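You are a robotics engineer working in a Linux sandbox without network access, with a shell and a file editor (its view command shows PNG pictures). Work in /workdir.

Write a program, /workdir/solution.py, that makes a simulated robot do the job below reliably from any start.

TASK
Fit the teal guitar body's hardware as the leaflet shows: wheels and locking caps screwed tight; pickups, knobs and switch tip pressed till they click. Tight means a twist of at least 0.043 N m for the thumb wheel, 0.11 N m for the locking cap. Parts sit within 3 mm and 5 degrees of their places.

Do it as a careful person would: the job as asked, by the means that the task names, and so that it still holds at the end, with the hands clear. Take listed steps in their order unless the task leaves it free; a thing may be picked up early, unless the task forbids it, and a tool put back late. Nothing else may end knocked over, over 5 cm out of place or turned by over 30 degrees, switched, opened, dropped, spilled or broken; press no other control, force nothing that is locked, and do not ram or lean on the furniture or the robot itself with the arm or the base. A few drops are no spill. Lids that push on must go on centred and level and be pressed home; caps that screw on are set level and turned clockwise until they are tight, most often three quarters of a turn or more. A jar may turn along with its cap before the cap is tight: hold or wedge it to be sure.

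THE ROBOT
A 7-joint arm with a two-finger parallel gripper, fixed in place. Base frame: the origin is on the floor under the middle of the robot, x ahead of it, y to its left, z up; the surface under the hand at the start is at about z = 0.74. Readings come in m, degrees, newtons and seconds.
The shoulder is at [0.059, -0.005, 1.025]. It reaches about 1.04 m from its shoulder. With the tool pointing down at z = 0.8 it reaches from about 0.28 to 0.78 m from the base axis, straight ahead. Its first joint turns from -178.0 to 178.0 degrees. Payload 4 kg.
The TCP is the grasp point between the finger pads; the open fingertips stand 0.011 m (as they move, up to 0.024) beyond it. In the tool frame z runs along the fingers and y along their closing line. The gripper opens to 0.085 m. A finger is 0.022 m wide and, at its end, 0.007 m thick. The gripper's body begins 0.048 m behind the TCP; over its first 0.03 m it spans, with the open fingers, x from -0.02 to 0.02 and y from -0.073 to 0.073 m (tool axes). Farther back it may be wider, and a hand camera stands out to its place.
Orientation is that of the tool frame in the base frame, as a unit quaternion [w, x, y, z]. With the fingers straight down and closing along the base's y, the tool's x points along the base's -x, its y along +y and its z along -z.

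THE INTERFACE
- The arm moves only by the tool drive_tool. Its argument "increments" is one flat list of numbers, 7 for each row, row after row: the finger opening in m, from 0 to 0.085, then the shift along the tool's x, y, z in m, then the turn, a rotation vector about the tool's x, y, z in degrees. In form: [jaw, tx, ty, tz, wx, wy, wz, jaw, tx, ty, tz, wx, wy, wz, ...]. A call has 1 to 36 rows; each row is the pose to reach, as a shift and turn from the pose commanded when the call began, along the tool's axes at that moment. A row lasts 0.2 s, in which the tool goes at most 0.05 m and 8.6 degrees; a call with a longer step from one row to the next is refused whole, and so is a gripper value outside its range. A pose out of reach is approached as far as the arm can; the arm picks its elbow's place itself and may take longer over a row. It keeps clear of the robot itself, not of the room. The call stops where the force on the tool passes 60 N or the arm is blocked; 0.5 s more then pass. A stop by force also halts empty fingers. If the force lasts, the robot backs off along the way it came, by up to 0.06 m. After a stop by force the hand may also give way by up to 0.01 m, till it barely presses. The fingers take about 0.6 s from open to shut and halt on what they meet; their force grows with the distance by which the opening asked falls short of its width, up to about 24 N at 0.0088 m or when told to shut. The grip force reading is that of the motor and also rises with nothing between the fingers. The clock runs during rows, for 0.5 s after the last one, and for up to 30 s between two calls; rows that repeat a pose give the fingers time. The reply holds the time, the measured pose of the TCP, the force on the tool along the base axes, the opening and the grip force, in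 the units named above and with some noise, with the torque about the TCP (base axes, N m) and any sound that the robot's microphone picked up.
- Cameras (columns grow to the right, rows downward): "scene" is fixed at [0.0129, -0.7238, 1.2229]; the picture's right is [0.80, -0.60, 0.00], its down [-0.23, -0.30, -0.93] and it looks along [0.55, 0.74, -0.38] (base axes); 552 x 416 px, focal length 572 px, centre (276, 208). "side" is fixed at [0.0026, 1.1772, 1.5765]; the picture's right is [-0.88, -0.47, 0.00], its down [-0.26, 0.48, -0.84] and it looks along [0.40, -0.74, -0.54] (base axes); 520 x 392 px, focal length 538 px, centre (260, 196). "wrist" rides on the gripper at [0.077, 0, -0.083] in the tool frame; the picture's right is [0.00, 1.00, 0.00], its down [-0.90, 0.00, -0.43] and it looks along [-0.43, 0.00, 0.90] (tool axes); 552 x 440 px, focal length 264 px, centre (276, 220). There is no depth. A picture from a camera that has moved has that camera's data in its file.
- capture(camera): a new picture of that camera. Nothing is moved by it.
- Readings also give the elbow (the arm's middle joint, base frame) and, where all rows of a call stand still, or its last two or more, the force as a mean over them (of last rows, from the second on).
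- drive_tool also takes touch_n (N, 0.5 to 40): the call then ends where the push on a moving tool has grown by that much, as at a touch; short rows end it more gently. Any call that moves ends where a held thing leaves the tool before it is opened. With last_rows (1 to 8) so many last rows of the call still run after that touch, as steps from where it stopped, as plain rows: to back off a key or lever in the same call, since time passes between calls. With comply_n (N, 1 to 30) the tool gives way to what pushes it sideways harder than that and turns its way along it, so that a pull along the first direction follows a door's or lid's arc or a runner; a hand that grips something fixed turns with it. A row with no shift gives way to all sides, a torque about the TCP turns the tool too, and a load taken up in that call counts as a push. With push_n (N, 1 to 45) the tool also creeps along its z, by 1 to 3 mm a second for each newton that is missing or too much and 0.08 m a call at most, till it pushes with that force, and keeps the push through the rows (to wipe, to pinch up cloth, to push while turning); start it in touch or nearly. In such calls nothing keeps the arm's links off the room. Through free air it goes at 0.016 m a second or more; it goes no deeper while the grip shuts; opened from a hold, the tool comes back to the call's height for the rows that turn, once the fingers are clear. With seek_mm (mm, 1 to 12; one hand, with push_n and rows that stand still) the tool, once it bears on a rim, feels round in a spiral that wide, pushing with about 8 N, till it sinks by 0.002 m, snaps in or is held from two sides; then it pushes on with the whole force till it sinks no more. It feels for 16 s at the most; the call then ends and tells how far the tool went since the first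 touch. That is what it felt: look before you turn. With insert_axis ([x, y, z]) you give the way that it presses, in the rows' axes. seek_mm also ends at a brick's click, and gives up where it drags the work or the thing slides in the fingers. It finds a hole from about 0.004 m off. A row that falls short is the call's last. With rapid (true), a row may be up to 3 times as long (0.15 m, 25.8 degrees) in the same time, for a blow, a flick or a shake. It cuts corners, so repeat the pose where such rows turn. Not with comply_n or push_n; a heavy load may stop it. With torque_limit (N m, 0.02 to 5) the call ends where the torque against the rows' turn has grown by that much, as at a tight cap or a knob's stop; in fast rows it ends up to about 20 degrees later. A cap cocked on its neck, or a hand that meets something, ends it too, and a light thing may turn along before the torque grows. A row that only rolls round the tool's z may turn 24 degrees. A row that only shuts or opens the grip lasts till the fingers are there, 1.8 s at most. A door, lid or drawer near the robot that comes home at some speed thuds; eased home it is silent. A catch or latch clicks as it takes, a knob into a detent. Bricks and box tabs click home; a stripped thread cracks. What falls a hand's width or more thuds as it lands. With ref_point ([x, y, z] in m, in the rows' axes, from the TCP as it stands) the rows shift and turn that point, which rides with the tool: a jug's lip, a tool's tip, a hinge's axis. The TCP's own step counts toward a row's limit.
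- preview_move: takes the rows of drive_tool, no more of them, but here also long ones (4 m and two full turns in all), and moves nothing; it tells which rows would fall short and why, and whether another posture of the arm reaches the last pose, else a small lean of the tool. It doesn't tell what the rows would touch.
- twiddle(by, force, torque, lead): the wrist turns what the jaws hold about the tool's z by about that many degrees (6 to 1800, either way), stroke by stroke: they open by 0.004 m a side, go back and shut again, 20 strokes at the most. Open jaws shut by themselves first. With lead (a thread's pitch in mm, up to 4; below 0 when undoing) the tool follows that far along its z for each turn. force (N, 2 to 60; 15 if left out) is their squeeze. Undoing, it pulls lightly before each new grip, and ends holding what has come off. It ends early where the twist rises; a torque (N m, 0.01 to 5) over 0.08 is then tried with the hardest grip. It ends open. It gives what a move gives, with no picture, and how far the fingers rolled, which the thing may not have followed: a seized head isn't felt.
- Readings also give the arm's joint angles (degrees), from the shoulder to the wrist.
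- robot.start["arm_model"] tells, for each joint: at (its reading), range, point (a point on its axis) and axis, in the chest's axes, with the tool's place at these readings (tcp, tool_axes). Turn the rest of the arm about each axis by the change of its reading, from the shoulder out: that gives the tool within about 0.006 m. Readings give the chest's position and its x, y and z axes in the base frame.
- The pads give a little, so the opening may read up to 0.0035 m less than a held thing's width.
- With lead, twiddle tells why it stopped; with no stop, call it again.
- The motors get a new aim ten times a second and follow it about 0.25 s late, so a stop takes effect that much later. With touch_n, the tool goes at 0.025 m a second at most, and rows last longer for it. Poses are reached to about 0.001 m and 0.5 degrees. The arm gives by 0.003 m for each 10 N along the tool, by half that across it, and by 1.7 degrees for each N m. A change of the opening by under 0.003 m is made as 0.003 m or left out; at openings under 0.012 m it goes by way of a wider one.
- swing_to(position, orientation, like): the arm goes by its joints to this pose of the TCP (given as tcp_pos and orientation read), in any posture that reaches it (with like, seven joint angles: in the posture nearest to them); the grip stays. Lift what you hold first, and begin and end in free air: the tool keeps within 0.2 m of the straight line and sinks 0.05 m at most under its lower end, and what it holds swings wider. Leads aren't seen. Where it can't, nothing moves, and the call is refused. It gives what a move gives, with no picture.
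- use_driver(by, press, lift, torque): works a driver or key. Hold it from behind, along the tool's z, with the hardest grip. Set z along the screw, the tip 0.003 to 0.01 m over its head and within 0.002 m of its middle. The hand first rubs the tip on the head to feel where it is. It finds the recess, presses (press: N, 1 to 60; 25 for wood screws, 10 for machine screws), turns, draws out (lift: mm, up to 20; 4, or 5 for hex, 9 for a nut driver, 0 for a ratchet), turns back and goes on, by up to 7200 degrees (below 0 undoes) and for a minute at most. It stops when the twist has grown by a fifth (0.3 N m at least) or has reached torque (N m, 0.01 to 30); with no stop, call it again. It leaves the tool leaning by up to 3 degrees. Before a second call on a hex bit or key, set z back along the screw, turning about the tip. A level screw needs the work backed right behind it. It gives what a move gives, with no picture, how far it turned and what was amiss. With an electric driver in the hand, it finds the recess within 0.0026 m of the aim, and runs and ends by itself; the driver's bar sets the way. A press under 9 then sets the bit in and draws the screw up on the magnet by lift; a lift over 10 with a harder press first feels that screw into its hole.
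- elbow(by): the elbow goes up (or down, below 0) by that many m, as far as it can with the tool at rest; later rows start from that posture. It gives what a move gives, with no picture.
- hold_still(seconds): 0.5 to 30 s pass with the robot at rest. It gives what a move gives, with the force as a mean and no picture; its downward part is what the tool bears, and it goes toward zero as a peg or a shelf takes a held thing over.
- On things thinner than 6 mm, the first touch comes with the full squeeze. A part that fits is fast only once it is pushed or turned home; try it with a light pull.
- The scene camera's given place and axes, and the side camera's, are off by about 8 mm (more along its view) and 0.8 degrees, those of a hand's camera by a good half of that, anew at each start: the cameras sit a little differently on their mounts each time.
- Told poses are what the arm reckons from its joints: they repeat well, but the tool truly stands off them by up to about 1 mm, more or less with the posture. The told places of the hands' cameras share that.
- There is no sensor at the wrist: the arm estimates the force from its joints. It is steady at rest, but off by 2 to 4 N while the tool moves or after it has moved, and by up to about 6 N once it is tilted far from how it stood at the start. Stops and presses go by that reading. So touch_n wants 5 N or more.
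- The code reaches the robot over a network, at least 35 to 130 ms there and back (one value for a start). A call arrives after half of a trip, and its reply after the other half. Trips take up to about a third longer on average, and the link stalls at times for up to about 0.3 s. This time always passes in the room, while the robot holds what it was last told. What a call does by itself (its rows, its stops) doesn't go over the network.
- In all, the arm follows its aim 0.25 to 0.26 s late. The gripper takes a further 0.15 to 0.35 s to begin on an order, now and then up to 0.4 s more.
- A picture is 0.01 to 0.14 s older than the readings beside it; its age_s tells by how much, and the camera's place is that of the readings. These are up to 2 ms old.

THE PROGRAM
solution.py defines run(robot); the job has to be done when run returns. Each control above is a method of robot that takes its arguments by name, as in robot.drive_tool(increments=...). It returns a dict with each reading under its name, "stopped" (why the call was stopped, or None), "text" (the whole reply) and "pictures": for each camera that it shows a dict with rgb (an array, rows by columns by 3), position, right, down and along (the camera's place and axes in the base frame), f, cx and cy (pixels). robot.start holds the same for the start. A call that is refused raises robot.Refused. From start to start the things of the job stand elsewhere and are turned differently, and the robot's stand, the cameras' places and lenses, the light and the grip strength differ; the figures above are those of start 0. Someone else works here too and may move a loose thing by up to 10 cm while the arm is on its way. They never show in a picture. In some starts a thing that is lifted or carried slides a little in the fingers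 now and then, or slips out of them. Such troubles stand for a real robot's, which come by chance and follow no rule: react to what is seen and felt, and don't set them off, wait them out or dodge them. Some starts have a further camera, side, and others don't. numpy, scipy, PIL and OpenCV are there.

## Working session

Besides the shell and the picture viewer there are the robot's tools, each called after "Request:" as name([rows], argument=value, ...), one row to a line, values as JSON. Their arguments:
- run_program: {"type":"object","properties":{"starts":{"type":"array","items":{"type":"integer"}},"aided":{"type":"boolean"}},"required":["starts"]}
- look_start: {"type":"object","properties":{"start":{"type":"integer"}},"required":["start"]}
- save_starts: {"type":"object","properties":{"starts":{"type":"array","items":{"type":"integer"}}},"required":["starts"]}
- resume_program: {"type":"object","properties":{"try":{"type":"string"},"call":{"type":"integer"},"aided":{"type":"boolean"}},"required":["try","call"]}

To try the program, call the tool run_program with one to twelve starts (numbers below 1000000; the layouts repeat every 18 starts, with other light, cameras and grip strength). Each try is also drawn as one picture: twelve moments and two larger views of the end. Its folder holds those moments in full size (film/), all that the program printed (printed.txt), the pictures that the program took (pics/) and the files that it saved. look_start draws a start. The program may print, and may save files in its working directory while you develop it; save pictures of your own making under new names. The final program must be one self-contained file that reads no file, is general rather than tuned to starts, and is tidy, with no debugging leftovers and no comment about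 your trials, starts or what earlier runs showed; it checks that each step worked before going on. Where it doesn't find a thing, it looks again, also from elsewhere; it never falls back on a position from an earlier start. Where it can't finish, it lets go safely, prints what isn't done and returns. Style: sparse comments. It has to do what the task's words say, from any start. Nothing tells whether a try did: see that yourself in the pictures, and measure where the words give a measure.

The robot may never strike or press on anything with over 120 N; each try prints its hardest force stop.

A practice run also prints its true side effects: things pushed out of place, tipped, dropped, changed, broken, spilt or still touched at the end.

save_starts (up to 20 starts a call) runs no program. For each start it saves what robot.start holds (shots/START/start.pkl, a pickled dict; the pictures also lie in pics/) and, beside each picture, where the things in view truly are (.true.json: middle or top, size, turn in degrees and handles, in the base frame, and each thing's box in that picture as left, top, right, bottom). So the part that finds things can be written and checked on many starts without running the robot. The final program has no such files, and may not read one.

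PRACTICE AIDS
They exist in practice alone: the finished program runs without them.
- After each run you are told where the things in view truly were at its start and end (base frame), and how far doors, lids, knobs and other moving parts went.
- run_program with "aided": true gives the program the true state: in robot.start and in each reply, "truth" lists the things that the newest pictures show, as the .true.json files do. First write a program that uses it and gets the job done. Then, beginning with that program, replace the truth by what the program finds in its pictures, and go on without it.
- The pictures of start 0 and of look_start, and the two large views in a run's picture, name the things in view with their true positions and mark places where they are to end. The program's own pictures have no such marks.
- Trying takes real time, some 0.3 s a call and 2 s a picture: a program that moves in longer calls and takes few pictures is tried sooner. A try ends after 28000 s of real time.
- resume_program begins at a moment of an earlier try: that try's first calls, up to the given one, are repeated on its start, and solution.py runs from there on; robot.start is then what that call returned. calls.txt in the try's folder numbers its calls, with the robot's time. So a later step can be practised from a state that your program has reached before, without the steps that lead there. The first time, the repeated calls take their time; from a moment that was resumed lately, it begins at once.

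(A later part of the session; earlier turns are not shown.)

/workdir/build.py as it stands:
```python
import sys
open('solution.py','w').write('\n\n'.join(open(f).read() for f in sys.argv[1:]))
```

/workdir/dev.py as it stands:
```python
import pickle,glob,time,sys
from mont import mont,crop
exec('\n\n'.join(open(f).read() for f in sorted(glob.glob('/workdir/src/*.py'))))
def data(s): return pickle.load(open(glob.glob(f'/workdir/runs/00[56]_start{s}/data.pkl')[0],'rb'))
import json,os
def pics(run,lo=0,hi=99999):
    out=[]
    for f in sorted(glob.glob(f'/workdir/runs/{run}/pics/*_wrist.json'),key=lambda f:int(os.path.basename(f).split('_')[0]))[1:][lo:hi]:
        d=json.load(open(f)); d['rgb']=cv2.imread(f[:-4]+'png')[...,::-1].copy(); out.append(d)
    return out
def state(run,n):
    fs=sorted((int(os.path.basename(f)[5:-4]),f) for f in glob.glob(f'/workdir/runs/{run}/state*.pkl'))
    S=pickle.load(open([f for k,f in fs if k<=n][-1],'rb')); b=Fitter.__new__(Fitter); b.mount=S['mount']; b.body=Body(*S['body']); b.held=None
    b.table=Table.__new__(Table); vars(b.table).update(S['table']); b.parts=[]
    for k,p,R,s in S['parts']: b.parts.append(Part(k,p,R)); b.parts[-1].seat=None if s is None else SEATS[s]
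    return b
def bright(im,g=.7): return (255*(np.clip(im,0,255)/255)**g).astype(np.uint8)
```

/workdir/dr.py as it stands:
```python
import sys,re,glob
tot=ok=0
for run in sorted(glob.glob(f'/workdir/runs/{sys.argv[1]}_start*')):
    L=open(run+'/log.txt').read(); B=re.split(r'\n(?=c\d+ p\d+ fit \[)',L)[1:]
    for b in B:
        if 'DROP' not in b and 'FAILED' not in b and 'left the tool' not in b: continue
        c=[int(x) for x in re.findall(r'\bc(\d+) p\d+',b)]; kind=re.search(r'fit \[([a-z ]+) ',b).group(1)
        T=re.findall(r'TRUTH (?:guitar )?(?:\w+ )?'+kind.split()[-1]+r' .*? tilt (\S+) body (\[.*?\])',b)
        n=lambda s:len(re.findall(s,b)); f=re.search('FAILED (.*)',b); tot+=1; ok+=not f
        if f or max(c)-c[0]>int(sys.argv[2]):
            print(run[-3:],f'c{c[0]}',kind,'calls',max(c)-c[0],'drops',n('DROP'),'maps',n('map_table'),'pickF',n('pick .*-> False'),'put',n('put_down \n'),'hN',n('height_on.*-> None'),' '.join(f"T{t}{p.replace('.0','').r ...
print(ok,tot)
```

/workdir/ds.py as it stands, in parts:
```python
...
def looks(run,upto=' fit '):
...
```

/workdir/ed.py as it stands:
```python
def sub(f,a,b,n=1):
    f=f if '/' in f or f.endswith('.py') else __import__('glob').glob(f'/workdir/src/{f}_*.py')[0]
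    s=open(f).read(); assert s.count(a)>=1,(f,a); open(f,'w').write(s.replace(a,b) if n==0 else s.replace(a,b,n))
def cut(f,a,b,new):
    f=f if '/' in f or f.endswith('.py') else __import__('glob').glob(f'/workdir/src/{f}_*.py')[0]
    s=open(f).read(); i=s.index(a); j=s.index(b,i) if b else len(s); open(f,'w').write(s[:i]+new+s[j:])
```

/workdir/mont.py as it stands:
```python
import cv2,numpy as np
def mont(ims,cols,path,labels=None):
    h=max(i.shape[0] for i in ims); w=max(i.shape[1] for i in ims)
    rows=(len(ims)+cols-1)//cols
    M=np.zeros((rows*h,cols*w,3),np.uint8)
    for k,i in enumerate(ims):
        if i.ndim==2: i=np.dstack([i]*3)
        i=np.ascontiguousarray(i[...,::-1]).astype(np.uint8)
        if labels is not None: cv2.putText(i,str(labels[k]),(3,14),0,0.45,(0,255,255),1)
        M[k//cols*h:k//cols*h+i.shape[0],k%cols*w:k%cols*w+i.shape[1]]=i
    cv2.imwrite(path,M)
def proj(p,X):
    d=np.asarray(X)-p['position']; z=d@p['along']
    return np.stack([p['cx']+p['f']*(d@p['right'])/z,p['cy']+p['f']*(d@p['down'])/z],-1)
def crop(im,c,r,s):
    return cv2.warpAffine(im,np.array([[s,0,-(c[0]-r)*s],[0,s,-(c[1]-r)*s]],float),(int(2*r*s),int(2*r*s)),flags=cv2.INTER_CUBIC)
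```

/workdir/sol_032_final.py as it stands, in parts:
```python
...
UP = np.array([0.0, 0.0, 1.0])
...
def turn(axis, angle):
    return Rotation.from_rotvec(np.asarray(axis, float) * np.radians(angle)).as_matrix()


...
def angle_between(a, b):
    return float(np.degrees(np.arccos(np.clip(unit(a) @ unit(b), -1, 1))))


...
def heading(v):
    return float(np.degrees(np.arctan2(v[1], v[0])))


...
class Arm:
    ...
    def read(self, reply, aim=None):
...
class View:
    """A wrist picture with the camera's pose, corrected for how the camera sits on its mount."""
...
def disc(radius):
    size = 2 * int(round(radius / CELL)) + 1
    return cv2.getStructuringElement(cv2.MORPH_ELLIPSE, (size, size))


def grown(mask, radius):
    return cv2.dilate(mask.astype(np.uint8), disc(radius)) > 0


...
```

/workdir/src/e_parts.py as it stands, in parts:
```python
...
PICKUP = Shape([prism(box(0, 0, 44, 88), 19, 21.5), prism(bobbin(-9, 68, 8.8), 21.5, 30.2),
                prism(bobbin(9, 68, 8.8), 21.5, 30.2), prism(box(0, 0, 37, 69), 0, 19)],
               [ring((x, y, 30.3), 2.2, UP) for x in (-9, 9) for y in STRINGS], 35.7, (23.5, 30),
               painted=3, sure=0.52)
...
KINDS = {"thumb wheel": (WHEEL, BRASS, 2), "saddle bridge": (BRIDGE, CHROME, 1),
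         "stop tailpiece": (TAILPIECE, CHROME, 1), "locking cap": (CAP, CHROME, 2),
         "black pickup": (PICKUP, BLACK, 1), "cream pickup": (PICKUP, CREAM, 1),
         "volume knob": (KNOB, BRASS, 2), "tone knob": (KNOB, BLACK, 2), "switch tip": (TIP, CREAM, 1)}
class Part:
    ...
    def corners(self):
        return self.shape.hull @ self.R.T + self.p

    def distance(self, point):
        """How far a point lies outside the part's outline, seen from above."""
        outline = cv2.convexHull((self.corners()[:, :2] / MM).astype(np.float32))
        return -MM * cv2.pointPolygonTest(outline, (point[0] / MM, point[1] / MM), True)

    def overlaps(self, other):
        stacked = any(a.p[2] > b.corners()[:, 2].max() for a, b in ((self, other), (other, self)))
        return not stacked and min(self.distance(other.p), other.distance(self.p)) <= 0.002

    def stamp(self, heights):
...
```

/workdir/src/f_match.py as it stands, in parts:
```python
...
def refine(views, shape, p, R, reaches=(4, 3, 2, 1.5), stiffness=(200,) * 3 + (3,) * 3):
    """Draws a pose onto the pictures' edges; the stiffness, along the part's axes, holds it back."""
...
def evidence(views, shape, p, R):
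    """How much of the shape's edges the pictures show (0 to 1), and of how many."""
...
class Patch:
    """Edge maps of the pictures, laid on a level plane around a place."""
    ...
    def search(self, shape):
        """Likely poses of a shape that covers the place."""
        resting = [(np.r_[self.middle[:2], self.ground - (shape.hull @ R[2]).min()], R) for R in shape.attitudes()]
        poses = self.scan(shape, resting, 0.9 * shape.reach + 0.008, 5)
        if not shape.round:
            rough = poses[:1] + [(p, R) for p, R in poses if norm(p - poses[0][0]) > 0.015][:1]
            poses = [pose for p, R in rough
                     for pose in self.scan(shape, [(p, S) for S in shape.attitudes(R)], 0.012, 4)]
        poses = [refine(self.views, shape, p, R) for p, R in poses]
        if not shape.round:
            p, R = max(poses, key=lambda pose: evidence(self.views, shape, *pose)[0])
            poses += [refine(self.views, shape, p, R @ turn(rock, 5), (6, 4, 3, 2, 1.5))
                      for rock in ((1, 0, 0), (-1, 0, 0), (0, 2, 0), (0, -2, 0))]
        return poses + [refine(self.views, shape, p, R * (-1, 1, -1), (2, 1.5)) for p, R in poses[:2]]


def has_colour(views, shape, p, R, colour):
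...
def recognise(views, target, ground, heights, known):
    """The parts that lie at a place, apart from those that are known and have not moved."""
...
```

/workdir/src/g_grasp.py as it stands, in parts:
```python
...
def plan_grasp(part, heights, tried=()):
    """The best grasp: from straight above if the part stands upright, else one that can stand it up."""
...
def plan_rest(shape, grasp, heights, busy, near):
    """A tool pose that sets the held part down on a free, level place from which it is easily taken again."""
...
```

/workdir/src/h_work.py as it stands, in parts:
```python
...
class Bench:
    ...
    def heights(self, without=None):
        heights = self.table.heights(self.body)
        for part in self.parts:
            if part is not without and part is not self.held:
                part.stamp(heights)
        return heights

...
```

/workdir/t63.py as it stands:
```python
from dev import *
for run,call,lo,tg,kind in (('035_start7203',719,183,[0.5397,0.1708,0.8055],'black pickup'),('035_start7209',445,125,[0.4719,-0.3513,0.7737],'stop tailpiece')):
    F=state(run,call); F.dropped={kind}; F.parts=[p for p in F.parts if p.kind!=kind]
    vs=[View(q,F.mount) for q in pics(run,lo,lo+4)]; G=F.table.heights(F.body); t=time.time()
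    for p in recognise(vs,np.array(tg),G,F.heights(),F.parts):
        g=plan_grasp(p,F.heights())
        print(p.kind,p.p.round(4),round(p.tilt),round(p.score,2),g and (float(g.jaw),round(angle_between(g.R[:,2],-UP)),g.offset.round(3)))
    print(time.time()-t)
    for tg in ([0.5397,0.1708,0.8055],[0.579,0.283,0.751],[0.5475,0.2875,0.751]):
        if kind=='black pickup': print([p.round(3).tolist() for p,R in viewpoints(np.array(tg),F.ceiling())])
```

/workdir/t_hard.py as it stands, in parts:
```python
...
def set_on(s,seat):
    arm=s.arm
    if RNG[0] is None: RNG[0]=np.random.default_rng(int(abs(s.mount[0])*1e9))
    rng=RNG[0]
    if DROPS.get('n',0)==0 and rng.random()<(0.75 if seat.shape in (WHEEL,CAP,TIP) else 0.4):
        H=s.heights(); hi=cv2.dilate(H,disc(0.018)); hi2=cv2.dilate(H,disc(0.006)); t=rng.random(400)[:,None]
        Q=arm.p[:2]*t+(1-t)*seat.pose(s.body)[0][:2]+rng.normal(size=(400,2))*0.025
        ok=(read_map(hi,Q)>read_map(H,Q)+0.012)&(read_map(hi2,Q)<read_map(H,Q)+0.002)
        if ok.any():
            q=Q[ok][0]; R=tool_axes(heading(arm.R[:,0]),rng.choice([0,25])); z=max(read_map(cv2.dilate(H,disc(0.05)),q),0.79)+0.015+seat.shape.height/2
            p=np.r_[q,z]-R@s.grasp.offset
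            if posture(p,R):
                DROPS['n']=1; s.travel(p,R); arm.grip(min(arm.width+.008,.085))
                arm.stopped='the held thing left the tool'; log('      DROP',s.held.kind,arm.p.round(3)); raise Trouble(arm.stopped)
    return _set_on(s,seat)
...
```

```bash
cd /workdir && python3 - <<'E'
from ed import *
cut('f','''        if not shape.round:
            p, R = max(poses''','''        return poses + [''','''        for _ in range(0 if shape.round else 3):
            # A bar that leans may lie between the attitudes that were tried.
            shares = [evidence(self.views, shape, p, R)[0] for p, R in poses]
            p, R = poses[np.argmax(shares)]
            if shape.sure - 0.1 < max(shares) < shape.sure + 0.12:
                poses += [refine(self.views, shape, p, R @ turn(rock, 5), (6, 4, 3, 2, 1.5))
                          for rock in ((1, 0, 0), (-1, 0, 0), (0, 1.5, 0), (0, -1.5, 0))]
''')
E
export OMP_NUM_THREADS=1 OPENBLAS_NUM_THREADS=1; python3 t63.py | grep -v "^\[\["
cat > reg.py <<'E'
# regression of recognise(): new source against the old one, on the looks of earlier runs
from dev import *
from ds import looks
import types
cv2.setNumThreads(1)
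OLD={}; exec('\n\n'.join(open(f).read() for f in sorted(glob.glob('/workdir/src_031/*.py'))),OLD)
n=0;T=[0,0]
for run in sys.argv[1:]:
    for c,lo,hi,tg,l in looks(run,None):
        if c<78: continue
        F=state(run,max(c,78)); G=F.table.heights(F.body); known=[p for p in F.parts if p.seat]; F.parts=known; H=F.heights(); out=[]
        for k,ns in enumerate((OLD,globals())):
            t=time.time(); vs=[ns['View'](q,F.mount) for q in pics(run,lo,min(hi,lo+4))]
            kn=[ns['Part'](p.kind,p.p,p.R) for p in known]
            for p in kn: p.seat=True
            out.append([p for p in ns['recognise'](vs,tg,G,H,kn) if p.score>p.shape.sure-.05]); T[k]+=time.time()-t
        n+=1
        same=len(out[0])==len(out[1]) and all(any(a.kind==b.kind and norm(a.p-b.p)<.0015 and abs(a.tilt-b.tilt)<6 for b in out[1]) for a in out[0])
        if not same: print(run,c,lo,tg,*[[(p.kind,p.p.round(3).tolist(),round(p.tilt),round(float(p.score),2)) for p in o] for o in out],flush=True)
    print('done',run,n,np.round(T),flush=True)
E
(timeout 570 python3 reg.py 035_start7213 035_start7206 > o1.txt 2>&1 &); timeout 570 python3 reg.py 035_start7200 > o2.txt 2>&1; sleep 3; cat o1.txt o2.txt
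```

```text
black pickup [0.5431 0.1535 0.8136] 60 0.65 (0.057, 5, array([0.   , 0.   , 0.026]))
7.930807590484619
stop tailpiece [ 0.4644 -0.3576  0.7711] 33 0.81 (0.032, 10, array([ 0.008, -0.   ,  0.021]))
9.912615537643433
035_start7213 1384 350 [ 0.6822 -0.1359  0.7887] [('switch tip', [0.682, -0.137, 0.791], 4, 0.63)] [('switch tip', [0.682, -0.137, 0.791], 4, 0.63), ('switch tip', [0.679, -0.133, 0.799], 64, 0.55)]
done 035_start7213 34 [141. 162.]
done 035_start7200 43 [179. 216.]
```

```bash
cd /workdir && python3 - <<'E'
from ed import *
sub('e','''        return not stacked and min(self.distance(other.p), other.distance(self.p)) <= 0.002
''','''        if stacked and not (self.shape.round and other.shape.round):
            return False
        return min(self.distance(other.p), other.distance(self.p)) <= 0.002
''')
E
export OMP_NUM_THREADS=1 OPENBLAS_NUM_THREADS=1; (python3 reg.py 035_start7203 035_start7216 031_start5006 > o1.txt 2>&1 &); python3 reg.py 035_start7206 035_start7209 > o2.txt 2>&1; while pgrep -f reg.py >/dev/null; do sleep 3; done; cat o1.txt o2.txt
```

```text
Still running in the background as job /tmp/bash_jobs.1000/574d385db151 (pid 11395).
```

```bash
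cd /workdir && cat o1.txt o2.txt; ps aux | grep reg.py | head
```

```text
035_start7203 719 183 [0.5397 0.1708 0.8055] [] [('black pickup', [0.543, 0.154, 0.814], 60, 0.65)]
035_start7203 788 205 [0.507 0.157 0.787] [] [('black pickup', [0.543, 0.153, 0.813], 58, 0.64)]
035_start7203 812 213 [0.5805 0.139  0.787 ] [] [('black pickup', [0.543, 0.154, 0.813], 61, 0.63)]
035_start7203 1118 313 [0.534  0.1495 0.787 ] [] [('black pickup', [0.511, 0.159, 0.818], 85, 0.64)]
035_start7203 1130 317 [0.5805 0.157  0.787 ] [] [('stop tailpiece', [0.522, 0.152, 0.806], 39, 0.54)]
035_start7203 1190 337 [0.627  0.1195 0.787 ] [('stop tailpiece', [0.615, 0.079, 0.791], 175, 0.56)] [('stop tailpiece', [0.615, 0.08, 0.791], 5, 0.57)]
done 035_start7203 65 [341. 400.]
done 035_start7216 89 [433. 500.]
done 031_start5006 120 [548. 620.]
done 035_start7206 22 [112. 122.]
035_start7209 445 125 [ 0.4719 -0.3513  0.7737] [('switch tip', [0.483, -0.352, 0.781], 97, 0.56)] [('stop tailpiece', [0.464, -0.358, 0.771], 33, 0.81)]
035_start7209 607 178 [ 0.4875 -0.368   0.751 ] [('locking cap', [0.498, -0.348, 0.791], 155, 0.63)] [('stop tailpiece', [0.465, -0.358, 0.771], 33, 0.83)]
035_start7209 1360 426 [0.4905 0.013  0.751 ] [] [('black pickup', [0.47, 0.08, 0.765], 1, 0.8)]
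035_start7209 1444 454 [ 0.5265 -0.3425  0.751 ] [] [('stop tailpiece', [0.465, -0.358, 0.771], 33, 0.78)]
035_start7209 1540 486 [ 0.495  -0.3425  0.787 ] [('locking cap', [0.498, -0.347, 0.792], 146, 0.75)] [('stop tailpiece', [0.464, -0.358, 0.771], 33, 0.81)]
035_start7209 1576 498 [0.45   0.0625 0.751 ] [('black pickup', [0.47, 0.081, 0.765], 1, 0.77)] [('black pickup', [0.47, 0.081, 0.765], 1, 0.77), ('switch tip', [0.453, 0.068, 0.751], 88, 0.52)]
035_start7209 1600 506 [0.546  0.0295 0.751 ] [] [('black pickup', [0.48, 0.079, 0.767], 167, 0.52)]
agent    11732  0.0  0.0   4320  2656 ?        S    04:51   0:00 grep reg.py
```

```bash
cd /workdir && pkill -f reg.py; python3 - <<'E'
from ed import *
cut('e','''        stacked = any(''','''        return min(self.distance(other.p)''','''        for upper, lower in ((self, other), (other, self)):
            carries = not lower.shape.round or lower.seat and not upper.shape.round
            if carries and upper.p[2] > lower.corners()[:, 2].max():
                return False
''')
E
export OMP_NUM_THREADS=1 OPENBLAS_NUM_THREADS=1; python3 t63.py | grep -v "^\[\["
cat > t65.py <<'E'
from dev import *
F=state('035_start7209',445); H=F.heights(); part=Part('stop tailpiece',np.array([0.4692,-0.3552,0.7458]),None)
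F.parts=[p for p in F.parts if p.kind!='stop tailpiece']; H=F.heights()
part.R=turn(UP,-160)@turn([0,1,0],180); g=plan_grasp(part,H); t=F.table
busy = (t.odd > 0.04) | (t.clutter > 0) | grown(~t.top, 0.06); t0=time.time()
p,R=plan_rest(part.shape,g,H,busy,g.p); q=p+R@g.offset; S=R@g.axes; print(q.round(3),S[:,2].round(2),((q-F.body.p)@F.body.R*1e3).round(),time.time()-t0)
E
python3 t65.py
sed -i 's/else 0.4):/else 0.6):/' t_hard.py; python3 build.py src/*.py t_dev.py t_hard.py
```

```text
black pickup [0.5431 0.1535 0.8136] 60 0.65 (0.057, 5, array([0.   , 0.   , 0.026]))
7.080925941467285
stop tailpiece [ 0.4644 -0.3576  0.7711] 33 0.81 (0.032, 10, array([ 0.008, -0.   ,  0.021]))
9.42044734954834
[ 0.447 -0.242  0.79 ] [0.17 0.98 0.14] [  63. -143.    8.] 0.057734012603759766
```

Request:
run_program(starts=[7201,7203,7205,7208,7209,7211], aided=true)

```text
start 7201: the program ran to its end; ended at 6054 s after 3484 calls; force stops 0; side effects: none; picture: runs/036_start7201/film.png
truly, at the start (base frame, m): guitar body middle [0.523, -0.02, 0.773], turned -90.0 degrees; saddle bridge middle [0.495, 0.432, 0.746], turned 118.0 degrees; stop tailpiece middle [0.423, -0.291, 0.755], turned -90.0 degrees; thumb wheel middle [0.583, 0.443, 0.744], turned 164.0 degrees; locking cap middle [0.533, -0.365, 0.756], turned -90.0 degrees; thumb wheel middle [0.498, 0.336, 0.753], turned -109.0 degrees; locking cap middle [0.401, -0.413, 0.749], turned -7.0 degrees; guitar pickup middle [0.615, -0.347, 0.764], turned -115.0 degrees; guitar pickup middle [0.657, 0.254, 0.76], turned 88.0 degrees; volume knob middle [0.429, -0.357, 0.756], turned 171.0 degrees; volume knob middle [0.691, -0.266, 0.747], turned -51.0 degrees; tone knob middle [0.456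, 0.335, 0.756], turned -90.0 degrees; tone knob middle [0.412, 0.404, 0.747], turned 171.0 degrees; switch tip middle [0.483, -0.365, 0.757], turned -90.0 degrees; guitar leaflet middle [0.838, 0.048, 0.873], turned -97.0 degrees; brown hardware board middle [0.493, -0.325, 0.744], turned -90.0 degrees
truly, at the end (base frame, m): guitar body middle [0.523, -0.02, 0.773], turned -90.0 degrees; saddle bridge middle [0.525, 0.031, 0.799], turned 90.0 degrees; stop tailpiece middle [0.525, 0.079, 0.792], turned -90.0 degrees; thumb wheel middle [0.488, 0.03, 0.788], turned -177.0 degrees; locking cap middle [0.566, 0.079, 0.805], turned -12.0 degrees; thumb wheel middle [0.562, 0.031, 0.788], turned -136.0 degrees; locking cap middle [0.484, 0.078, 0.805], turned 50.0 degrees; guitar pickup middle [0.525, -0.11, 0.78], turned -90.0 degrees; guitar pickup middle [0.54, -0.008, 0.799], turned 125.0 degrees; volume knob middle [0.435, 0.02, 0.791], turned -148.0 degrees; volume knob middle [0.395, 0.052, 0.791], turned 39.0 degrees; tone knob middle [0.403, 0.116, 0.791], turned -114.0 degrees; tone knob middle [0.438, 0.082, 0.791], turned 162.0 degrees; switch tip middle [0.609, -0.171, 0.799], turned 151.0 degrees; brown hardware board middle [0.493, -0.325, 0.744], turned -90.0 degrees; green mini plug middle [0.594, -0.432, 0.754], turned -90.0 degrees
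FAILED no black pickup was found

start 7203: the program ran to its end; ended at 2400 s after 1250 calls; force stops 0; side effects: none; picture: runs/036_start7203/film.png
truly, at the start (base frame, m): guitar body middle [0.512, 0.083, 0.773], turned -93.0 degrees; saddle bridge middle [0.438, 0.364, 0.755], turned -89.0 degrees; stop tailpiece middle [0.423, -0.191, 0.755], turned -90.0 degrees; thumb wheel middle [0.684, 0.368, 0.744], turned -117.0 degrees; locking cap middle [0.461, -0.268, 0.756], turned 71.0 degrees; thumb wheel middle [0.479, 0.407, 0.753], turned -128.0 degrees; locking cap middle [0.6, -0.237, 0.756], turned -176.0 degrees; guitar pickup middle [0.407, -0.341, 0.755], turned 85.0 degrees; guitar pickup middle [0.547, 0.534, 0.755], turned 24.0 degrees; volume knob middle [0.314, -0.137, 0.747], turned -24.0 degrees; volume knob middle [0.689, -0.271, 0.747], turned 155.0 degrees; tone knob middle [0.448, 0.503, 0.747], turned 89.0 degrees; tone knob middle [0.397, 0.437, 0.756], turned -89.0 degrees; switch tip middle [0.515, -0.188, 0.755], turned -44.0 degrees; beige hardware board middle [0.508, 0.399, 0.744], turned -89.0 degrees
truly, at the end (base frame, m): guitar body middle [0.512, 0.082, 0.773], turned -93.0 degrees; saddle bridge middle [0.516, 0.131, 0.799], turned 87.0 degrees; stop tailpiece middle [0.519, 0.18, 0.792], turned -93.0 degrees; thumb wheel middle [0.553, 0.13, 0.788], turned -110.0 degrees; locking cap middle [0.478, 0.182, 0.805], turned 102.0 degrees; thumb wheel middle [0.479, 0.134, 0.788], turned -159.0 degrees; locking cap middle [0.559, 0.178, 0.805], turned -156.0 degrees; guitar pickup middle [0.51, -0.008, 0.78], turned 87.0 degrees; guitar pickup middle [0.514, 0.084, 0.78], turned 87.0 degrees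; volume knob middle [0.387, 0.16, 0.791], turned -2.0 degrees; volume knob middle [0.426, 0.126, 0.791], turned -123.0 degrees; tone knob middle [0.432, 0.188, 0.791], turned 68.0 degrees; tone knob middle [0.399, 0.224, 0.791], turned -115.0 degrees; switch tip middle [0.591, -0.074, 0.799], turned -125.0 degrees; brown hardware board middle [0.493, -0.225, 0.744], turned -90.0 degrees; green mini plug middle [0.594, -0.332, 0.754], turned -90.0 degrees

start 7205: the program ran to its end; ended at 2520 s after 1349 calls; force stops 0; side effects: none; picture: runs/036_start7205/film.png
truly, at the start (base frame, m): guitar body middle [0.462, 0.032, 0.773], turned -93.0 degrees; saddle bridge middle [0.508, 0.298, 0.755], turned -127.0 degrees; stop tailpiece middle [0.362, -0.252, 0.755], turned -172.0 degrees; thumb wheel middle [0.625, 0.279, 0.744], turned 26.0 degrees; locking cap middle [0.483, -0.315, 0.756], turned -90.0 degrees; thumb wheel middle [0.48, 0.373, 0.753], turned -90.0 degrees; locking cap middle [0.65, -0.232, 0.747], turned -122.0 degrees; guitar pickup middle [0.508, -0.241, 0.764], turned -90.0 degrees; guitar pickup middle [0.442, 0.497, 0.755], turned 178.0 degrees; volume knob middle [0.389, -0.403, 0.747], turned -38.0 degrees; volume knob middle [0.626, -0.329, 0.747], turned 178.0 degrees; tone knob middle [0.406, 0.396, 0.756], turned -142.0 degrees; tone knob middle [0.326, 0.413, 0.752], turned 3.0 degrees; switch tip middle [0.491, -0.287, 0.755], turned -5.0 degrees; brown hardware board middle [0.443, -0.275, 0.744], turned -90.0 degrees; green mini plug middle [0.544, -0.382, 0.754], turned -90.0 degrees
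truly, at the end (base frame, m): guitar body middle [0.462, 0.032, 0.773], turned -93.0 degrees; saddle bridge middle [0.467, 0.082, 0.799], turned -93.0 degrees; stop tailpiece middle [0.47, 0.13, 0.792], turned -93.0 degrees; thumb wheel middle [0.504, 0.079, 0.788], turned -7.0 degrees; locking cap middle [0.511, 0.127, 0.805], turned -12.0 degrees; thumb wheel middle [0.43, 0.083, 0.788], turned -158.0 degrees; locking cap middle [0.429, 0.132, 0.805], turned 165.0 degrees; guitar pickup middle [0.459, -0.058, 0.78], turned -93.0 degrees; guitar pickup middle [0.464, 0.033, 0.78], turned 86.0 degrees; volume knob middle [0.377, 0.076, 0.791], turned 23.0 degrees; volume knob middle [0.338, 0.11, 0.791], turned 157.0 degrees; tone knob middle [0.351, 0.174, 0.791], turned 45.0 degrees; tone knob middle [0.383, 0.138, 0.791], turned -23.0 degrees; switch tip middle [0.54, -0.125, 0.799], turned -128.0 degrees; brown hardware board middle [0.443, -0.275, 0.744], turned -90.0 degrees; guitar leaflet middle [0.811, 0.008, 0.873], turned -89.0 degrees

start 7208: the program ran to its end; ended at 2649 s after 1437 calls; force stops 0; side effects: none; picture: runs/036_start7208/film.png
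truly, at the start (base frame, m): guitar body middle [0.551, 0.029, 0.773], turned -92.0 degrees; saddle bridge middle [0.541, 0.494, 0.746], turned 25.0 degrees; stop tailpiece middle [0.446, -0.278, 0.755], turned 136.0 degrees; thumb wheel middle [0.383, 0.359, 0.744], turned -73.0 degrees; locking cap middle [0.535, -0.238, 0.756], turned 79.0 degrees; thumb wheel middle [0.568, 0.361, 0.753], turned -148.0 degrees; locking cap middle [0.36, -0.363, 0.747], turned 125.0 degrees; guitar pickup middle [0.75, -0.25, 0.755], turned 86.0 degrees; guitar pickup middle [0.735, 0.456, 0.755], turned 143.0 degrees; volume knob middle [0.637, -0.242, 0.756], turned 17.0 degrees; volume knob middle [0.546, -0.408, 0.747], turned 41.0 degrees; tone knob middle [0.452, 0.464, 0.747], turned 145.0 degrees; tone knob middle [0.466, 0.411, 0.756], turned -179.0 degrees; switch tip middle [0.519, -0.302, 0.755], turned 34.0 degrees; beige hardware board middle [0.565, 0.344, 0.744], turned -92.0 degrees
truly, at the end (base frame, m): guitar body middle [0.551, 0.029, 0.773], turned -92.0 degrees; saddle bridge middle [0.581, 0.243, 0.746], turned 78.0 degrees; stop tailpiece middle [0.557, 0.127, 0.792], turned 87.0 degrees; thumb wheel middle [0.518, 0.081, 0.788], turned -118.0 degrees; locking cap middle [0.598, 0.125, 0.805], turned 104.0 degrees; thumb wheel middle [0.592, 0.078, 0.788], turned 166.0 degrees; locking cap middle [0.516, 0.129, 0.805], turned -161.0 degrees; guitar pickup middle [0.549, -0.061, 0.78], turned 88.0 degrees; guitar pickup middle [0.553, 0.031, 0.78], turned 87.0 degrees; volume knob middle [0.464, 0.073, 0.791], turned 56.0 degrees; volume knob middle [0.426, 0.107, 0.791], turned 102.0 degrees; tone knob middle [0.47, 0.135, 0.791], turned 116.0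 degrees; tone knob middle [0.437, 0.17, 0.791], turned -94.0 degrees; switch tip middle [0.63, -0.126, 0.799], turned -93.0 degrees; brown hardware board middle [0.543, -0.275, 0.744], turned -90.0 degrees; green mini plug middle [0.644, -0.382, 0.754], turned -90.0 degrees
FAILED the saddle bridge cannot be gripped

start 7209: the program ran to its end; ended at 2622 s after 1349 calls; force stops 0; side effects: none; picture: runs/036_start7209/film.png
truly, at the start (base frame, m): guitar body middle [0.585, -0.175, 0.773], turned -87.0 degrees; saddle bridge middle [0.581, 0.278, 0.746], turned 113.0 degrees; stop tailpiece middle [0.449, -0.474, 0.755], turned 34.0 degrees; thumb wheel middle [0.716, 0.179, 0.744], turned -117.0 degrees; locking cap middle [0.592, -0.493, 0.756], turned 13.0 degrees; thumb wheel middle [0.553, 0.171, 0.753], turned 76.0 degrees; locking cap middle [0.37, -0.483, 0.747], turned -91.0 degrees; guitar pickup middle [0.506, -0.605, 0.755], turned 73.0 degrees; guitar pickup middle [0.469, 0.081, 0.764], turned 84.0 degrees; volume knob middle [0.385, -0.583, 0.747], turned -45.0 degrees; volume knob middle [0.667, -0.527, 0.756], turned 108.0 degrees; tone knob middle [0.5, 0.253, 0.747], turned -14.0 degrees; tone knob middle [0.433, 0.185, 0.756], turned -90.0 degrees; switch tip middle [0.547, -0.489, 0.755], turned 134.0 degrees; beige hardware board middle [0.543, 0.145, 0.744], turned -90.0 degrees
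truly, at the end (base frame, m): guitar body middle [0.585, -0.175, 0.773], turned -87.0 degrees; saddle bridge middle [0.585, -0.126, 0.799], turned 92.0 degrees; stop tailpiece middle [0.583, -0.077, 0.792], turned 92.0 degrees; thumb wheel middle [0.621, -0.124, 0.788], turned -35.0 degrees; locking cap middle [0.623, -0.076, 0.805], turned 21.0 degrees; thumb wheel middle [0.547, -0.127, 0.788], turned 109.0 degrees; locking cap middle [0.541, -0.079, 0.805], turned -28.0 degrees; guitar pickup middle [0.591, -0.265, 0.78], turned -88.0 degrees; guitar pickup middle [0.587, -0.173, 0.78], turned 93.0 degrees; volume knob middle [0.495, -0.139, 0.791], turned -2.0 degrees; volume knob middle [0.454, -0.109, 0.791], turned 150.0 degrees; tone knob middle [0.495, -0.077, 0.791], turned -59.0 degrees; tone knob middle [0.46, -0.045, 0.791], turned -122.0 degrees; switch tip middle [0.677, -0.323, 0.798], turned -103.0 degrees; brown hardware board middle [0.543, -0.475, 0.744], turned -90.0 degrees

start 7211: the program ran to its end; ended at 2459 s after 1303 calls; force stops 0; side effects: none; picture: runs/036_start7211/film.png
truly, at the start (base frame, m): guitar body middle [0.516, -0.009, 0.773], turned -85.0 degrees; saddle bridge middle [0.413, 0.29, 0.755], turned -94.0 degrees; stop tailpiece middle [0.423, -0.291, 0.755], turned -90.0 degrees; thumb wheel middle [0.694, 0.247, 0.744], turned -104.0 degrees; locking cap middle [0.533, -0.365, 0.756], turned -90.0 degrees; thumb wheel middle [0.517, 0.265, 0.753], turned 124.0 degrees; locking cap middle [0.568, -0.359, 0.756], turned 77.0 degrees; guitar pickup middle [0.378, -0.436, 0.755], turned 50.0 degrees; guitar pickup middle [0.593, 0.451, 0.755], turned 170.0 degrees; volume knob middle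 [0.694, -0.327, 0.747], turned -2.0 degrees; volume knob middle [0.635, -0.38, 0.753], turned 54.0 degrees; tone knob middle [0.375, 0.395, 0.747], turned 0.0 degrees; tone knob middle [0.461, 0.406, 0.747], turned 27.0 degrees; switch tip middle [0.483, -0.365, 0.757], turned -90.0 degrees; brown hardware board middle [0.493, -0.325, 0.744], turned -90.0 degrees; guitar leaflet middle [0.831, -0.024, 0.873], turned -89.0 degrees
truly, at the end (base frame, m): guitar body middle [0.516, -0.009, 0.773], turned -85.0 degrees; saddle bridge middle [0.513, 0.042, 0.799], turned -85.0 degrees; stop tailpiece middle [0.51, 0.09, 0.792], turned -85.0 degrees; thumb wheel middle [0.477, 0.038, 0.788], turned -107.0 degrees; locking cap middle [0.469, 0.086, 0.805], turned 56.0 degrees; thumb wheel middle [0.551, 0.044, 0.788], turned 101.0 degrees; locking cap middle [0.55, 0.093, 0.805], turned 100.0 degrees; guitar pickup middle [0.526, -0.098, 0.78], turned 95.0 degrees; guitar pickup middle [0.518, -0.007, 0.78], turned -85.0 degrees; volume knob middle [0.425, 0.024, 0.791], turned 99.0 degrees; volume knob middle [0.382, 0.052, 0.791], turned -94.0 degrees; tone knob middle [0.386, 0.117, 0.791], turned -25.0 degrees; tone knob middle [0.423, 0.086, 0.791], turned -5.0 degrees; switch tip middle [0.615, -0.153, 0.799], turned -97.0 degrees; brown hardware board middle [0.493, -0.325, 0.744], turned -90.0 degrees; green mini plug middle [0.594, -0.432, 0.754], turned -90.0 degrees
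```

```bash
cd /workdir; python3 dr.py 036 130; grep -c DROP runs/036*/log.txt; grep -h "TRUTH guitar body\|TRUTH .*board" runs/036*/log.txt | wc -l; grep "Traceback" runs/036*/log.txt
```

```text
201 c705 black pickup calls 2407 drops 1 maps 8 pickF 0 put 1 hN 1 T0[-513,-76,-27] T49[-9,15,17] FAIL k pickup was found
203 c932 volume knob calls 181 drops 1 maps 1 pickF 0 put 2 hN 0 T0[519,-90,-35] T90[96,-161,-30] T0[313,64,-26] 
205 c322 thumb wheel calls 299 drops 1 maps 1 pickF 0 put 3 hN 2 T12[-85,-54,6] T0[-276,-98,-29] T180[-98,-66,4] 
208 c494 saddle bridge calls 24 drops 1 maps 0 pickF 0 put 0 hN 0 T0[-213,21,-36] FAIL  cannot be gripped
208 c519 stop tailpiece calls 198 drops 1 maps 0 pickF 0 put 3 hN 1 T90[-56,-55,9] T90[-356,-7,-24] T0[-317,-2,-27] 
209 c1191 switch tip calls 156 drops 1 maps 0 pickF 0 put 3 hN 1 T90[177,-157,-36] T0[179,-160,-34] T8[171,76,9] 
211 c652 locking cap calls 191 drops 1 maps 0 pickF 0 put 2 hN 1 T88[-1,19,-9] T88[-0,12,-9] T88[-326,-69,-24] 
46 48
runs/036_start7201/log.txt:10
runs/036_start7203/log.txt:6
runs/036_start7205/log.txt:7
runs/036_start7208/log.txt:7
runs/036_start7209/log.txt:9
runs/036_start7211/log.txt:7
0
```

```bash
cd /workdir && awk '/^c705 /{f=1} f' runs/036_start7201/log.txt | cut -c1-190 | sed -n 1,32p | grep -v "shut\|feel_down"; awk '/^c494 /{f=1} f' runs/036_start7208/log.txt | cut -c1-190 | head -16
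```

```text
c705 p175 fit [black pickup 0,0]
  c705 p175 fetch black pickup
    c705 p175 rise  -> None 
    c707 p175 pick <black pickup [0.6576, 0.2543, 0.7609] T8 s0.68> G(straight=False tilt8 yaw88 jaw0.082 off[-0.1, 0.0, 24.8]) -> True w0.0679 j[16.0, 70.0, -20.0, 38.0, 15.0, 81.0, 61.0]
    c713 p176 put_down 
      TRUTH guitar pickup [0.447, 0.496, 0.755] yaw 100.0 tilt 0 body [-513.0, -76.0, -27.0]
    c717 p176 look_at [0.4465, 0.4963, 0.7566] 0.0500 -> (<black pickup [0.4472, 0.4968, 0.756] T0 s0.73>) 
    c729 p180 pick <black pickup [0.4472, 0.4968, 0.756] T0 s0.73> G(straight=True tilt0 yaw10 jaw0.05 off[0.0, 0.0, 31.1]) -> True w0.0355 j[52.0, 58.0, -0.0, 61.0, 0.0, 61.0, -42.0]
      DROP black pickup [0.547 0.01  0.865]
  c737 p181 recover 
      TRUTH guitar pickup [0.54, -0.008, 0.799] yaw 125.0 tilt 49 body [-9.0, 15.0, 17.0]
  c739 p181 height_on [black pickup 0,0] -> None (0.2788 [0.6, 2.9, 2.4] 11.1374)
  c763 p189 fetch black pickup
    c763 p189 rise  -> None 
    c765 p189 look_at [0.5469, 0.0096, 0.7892] 0.0500 -> () 
    c777 p193 search _ [0.5469, 0.0096, 0.7892]
        c777 p193 rise  -> None 
      c777 p193 map_table  -> None (None, '[0.5252, -0.0169, 0.7822]', [-6.2, -3.9, -13.6, 6.1, 4.0, -2.5])
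      c834 p211 look_at [0.573, -0.014, 0.787] 0.0000 -> () 
      c846 p215 look_at [0.525, -0.0335, 0.787] 0.0000 -> () 
      c858 p219 look_at [0.642, -0.023, 0.751] 0.0000 -> () 
      c870 p223 look_at [0.471, -0.335, 0.751] 0.0000 -> (<volume knob [0.4707, -0.328, 0.7563] T0 s0.87>) 
      c882 p227 look_at [0.5235, -0.1385, 0.787] 0.0000 -> () 
      c894 p231 look_at [0.669, 0.031, 0.751] 0.0000 -> () 
      c906 p235 look_at [0.495, -0.0065, 0.787] 0.0000 -> () 
        c918 p239 rise  -> None 
      TRUTH red mini plug [0.594, -0.572, 0.754] yaw -90.0 tilt 90 body [555.0, 69.0, -28.0]
c494 p142 fit [saddle bridge -48,0]
  c494 p142 fetch saddle bridge
      c498 p143 feel_down [0.5407, 0.4941, 0.7664] 0.0040 7 -> -0.0005 
      shut 0.0139
    c494 p142 pick <saddle bridge [0.5407, 0.4941, 0.7465] T0 s0.83> G(straight=True tilt0 yaw115 jaw0.028 off[0.0, 0.0, 19.9]) -> True w0.0139 j[40.0, 70.0, -20.0, 40.0, 20.0, 72.0, 61.0]
      DROP saddle bridge [0.572 0.239 0.829]
  c502 p143 recover 
  c504 p143 fetch saddle bridge
    c504 p143 rise  -> None 
      TRUTH saddle bridge [0.581, 0.243, 0.746] yaw 78.0 tilt 0 body [-213.0, 21.0, -36.0]
    c506 p143 look_at [0.5688, 0.2463, 0.747] 0.0500 -> (<saddle bridge [0.5805, 0.2426, 0.7467] T0 s0.74>) 
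    c518 p147 drag <saddle bridge [0.5805, 0.2426, 0.7467] T0 s0.74> -> False 
    fetch RAISED Unfinished the saddle bridge cannot be gripped 
  fit RAISED Unfinished the saddle bridge cannot be gripped 
FAILED the saddle bridge cannot be gripped
c518 p147 recover 
```

```bash
cd /workdir && cat > t61.py <<'E'
from dev import *
from mont import proj
ims=[];lab=[]
for run,L,c0 in (('036_start7201',range(189,193),[0.54,-0.008,0.799]),('036_start7208',range(143,147),[0.581,0.243,0.746])):
    P=pics(run,L[0],L[-1]+1)
    for d in P:
        d={k:np.array(v) for k,v in d.items()}; ims.append(bright(crop(d['rgb'],proj(d,c0),130,1.23)))
mont(ims,4,'v/a.png')
E
export OMP_NUM_THREADS=1 OPENBLAS_NUM_THREADS=1; python3 t61.py
cat > t66.py <<'E'
from dev import *
run='036_start7201'; F=state(run,765); kind='black pickup'; sh=PICKUP; tg=np.array([0.5469, 0.0096, 0.7892])
vs=[View(q,F.mount) for q in pics(run,189,193)]; G=F.table.heights(F.body); H=F.heights()
for v in vs: v.scene=cv2.erode(G,disc(.0045))
def show(p,R): print('   ',p.round(4),'tilt',round(angle_between(R[:,2],UP)),'yaw',round(heading(R[:,1])-90),'pitch',round(np.degrees(np.arcsin(R[2,1]))),'roll',round(heading([R[2,2],-R[2,0]])),np.round(evidence(vs,sh,p,R),2).tolist(),has_colour(vs,sh,p,R,KINDS[kind][1]))
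C=[]
for yaw in (115,125,135,105):
  for pitch in range(-48,49,12):
    roll=np.degrees(np.arccos(min(np.cos(np.radians(49))/np.cos(np.radians(pitch)),1)))
    for r in (roll,-roll): C.append(refine(vs,sh,np.array([0.54,-0.008,0.799]),turn(UP,yaw)@turn([1,0,0],pitch)@turn([0,1,0],r),(6,4,3,2,1.5)))
for p,R in sorted(C,key=lambda f:-evidence(vs,sh,*f)[0])[:3]: show(p,R)
for l in (0.764,0.782,0.8):
    print(' level',l); P=Patch(vs,tg,float(l))
    for p,R in sorted(P.search(sh),key=lambda f:-evidence(vs,sh,*f)[0])[:2]: show(p,R)
E
python3 t66.py
```

```text
    [ 0.5401 -0.0081  0.7989] tilt 47 yaw -256 pitch -23 roll -42 [0.61, 828.8] True
    [ 0.5399 -0.0082  0.7989] tilt 49 yaw -255 pitch -21 roll -45 [0.57, 830.2] True
    [ 0.5389 -0.0077  0.7992] tilt 49 yaw -252 pitch -20 roll -46 [0.45, 826.4] True
 level 0.764
    [0.5256 0.0528 0.7833] tilt 169 yaw 90 pitch 0 roll -169 [0.48, 236.6] False
    [0.5256 0.0528 0.7833] tilt 169 yaw 90 pitch 0 roll -169 [0.48, 237.6] False
 level 0.782
    [0.522  0.0181 0.7933] tilt 73 yaw 90 pitch 0 roll 73 [0.39, 455.2] False
    [0.5249 0.0197 0.7872] tilt 88 yaw 90 pitch -1 roll 88 [0.38, 415.4] False
 level 0.8
    [0.528  0.0105 0.8244] tilt 70 yaw -267 pitch 2 roll -70 [0.34, 423.8] True
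    [0.5366 0.023  0.8299] tilt 113 yaw -270 pitch 2 roll 113 [0.31, 317.0] False
```

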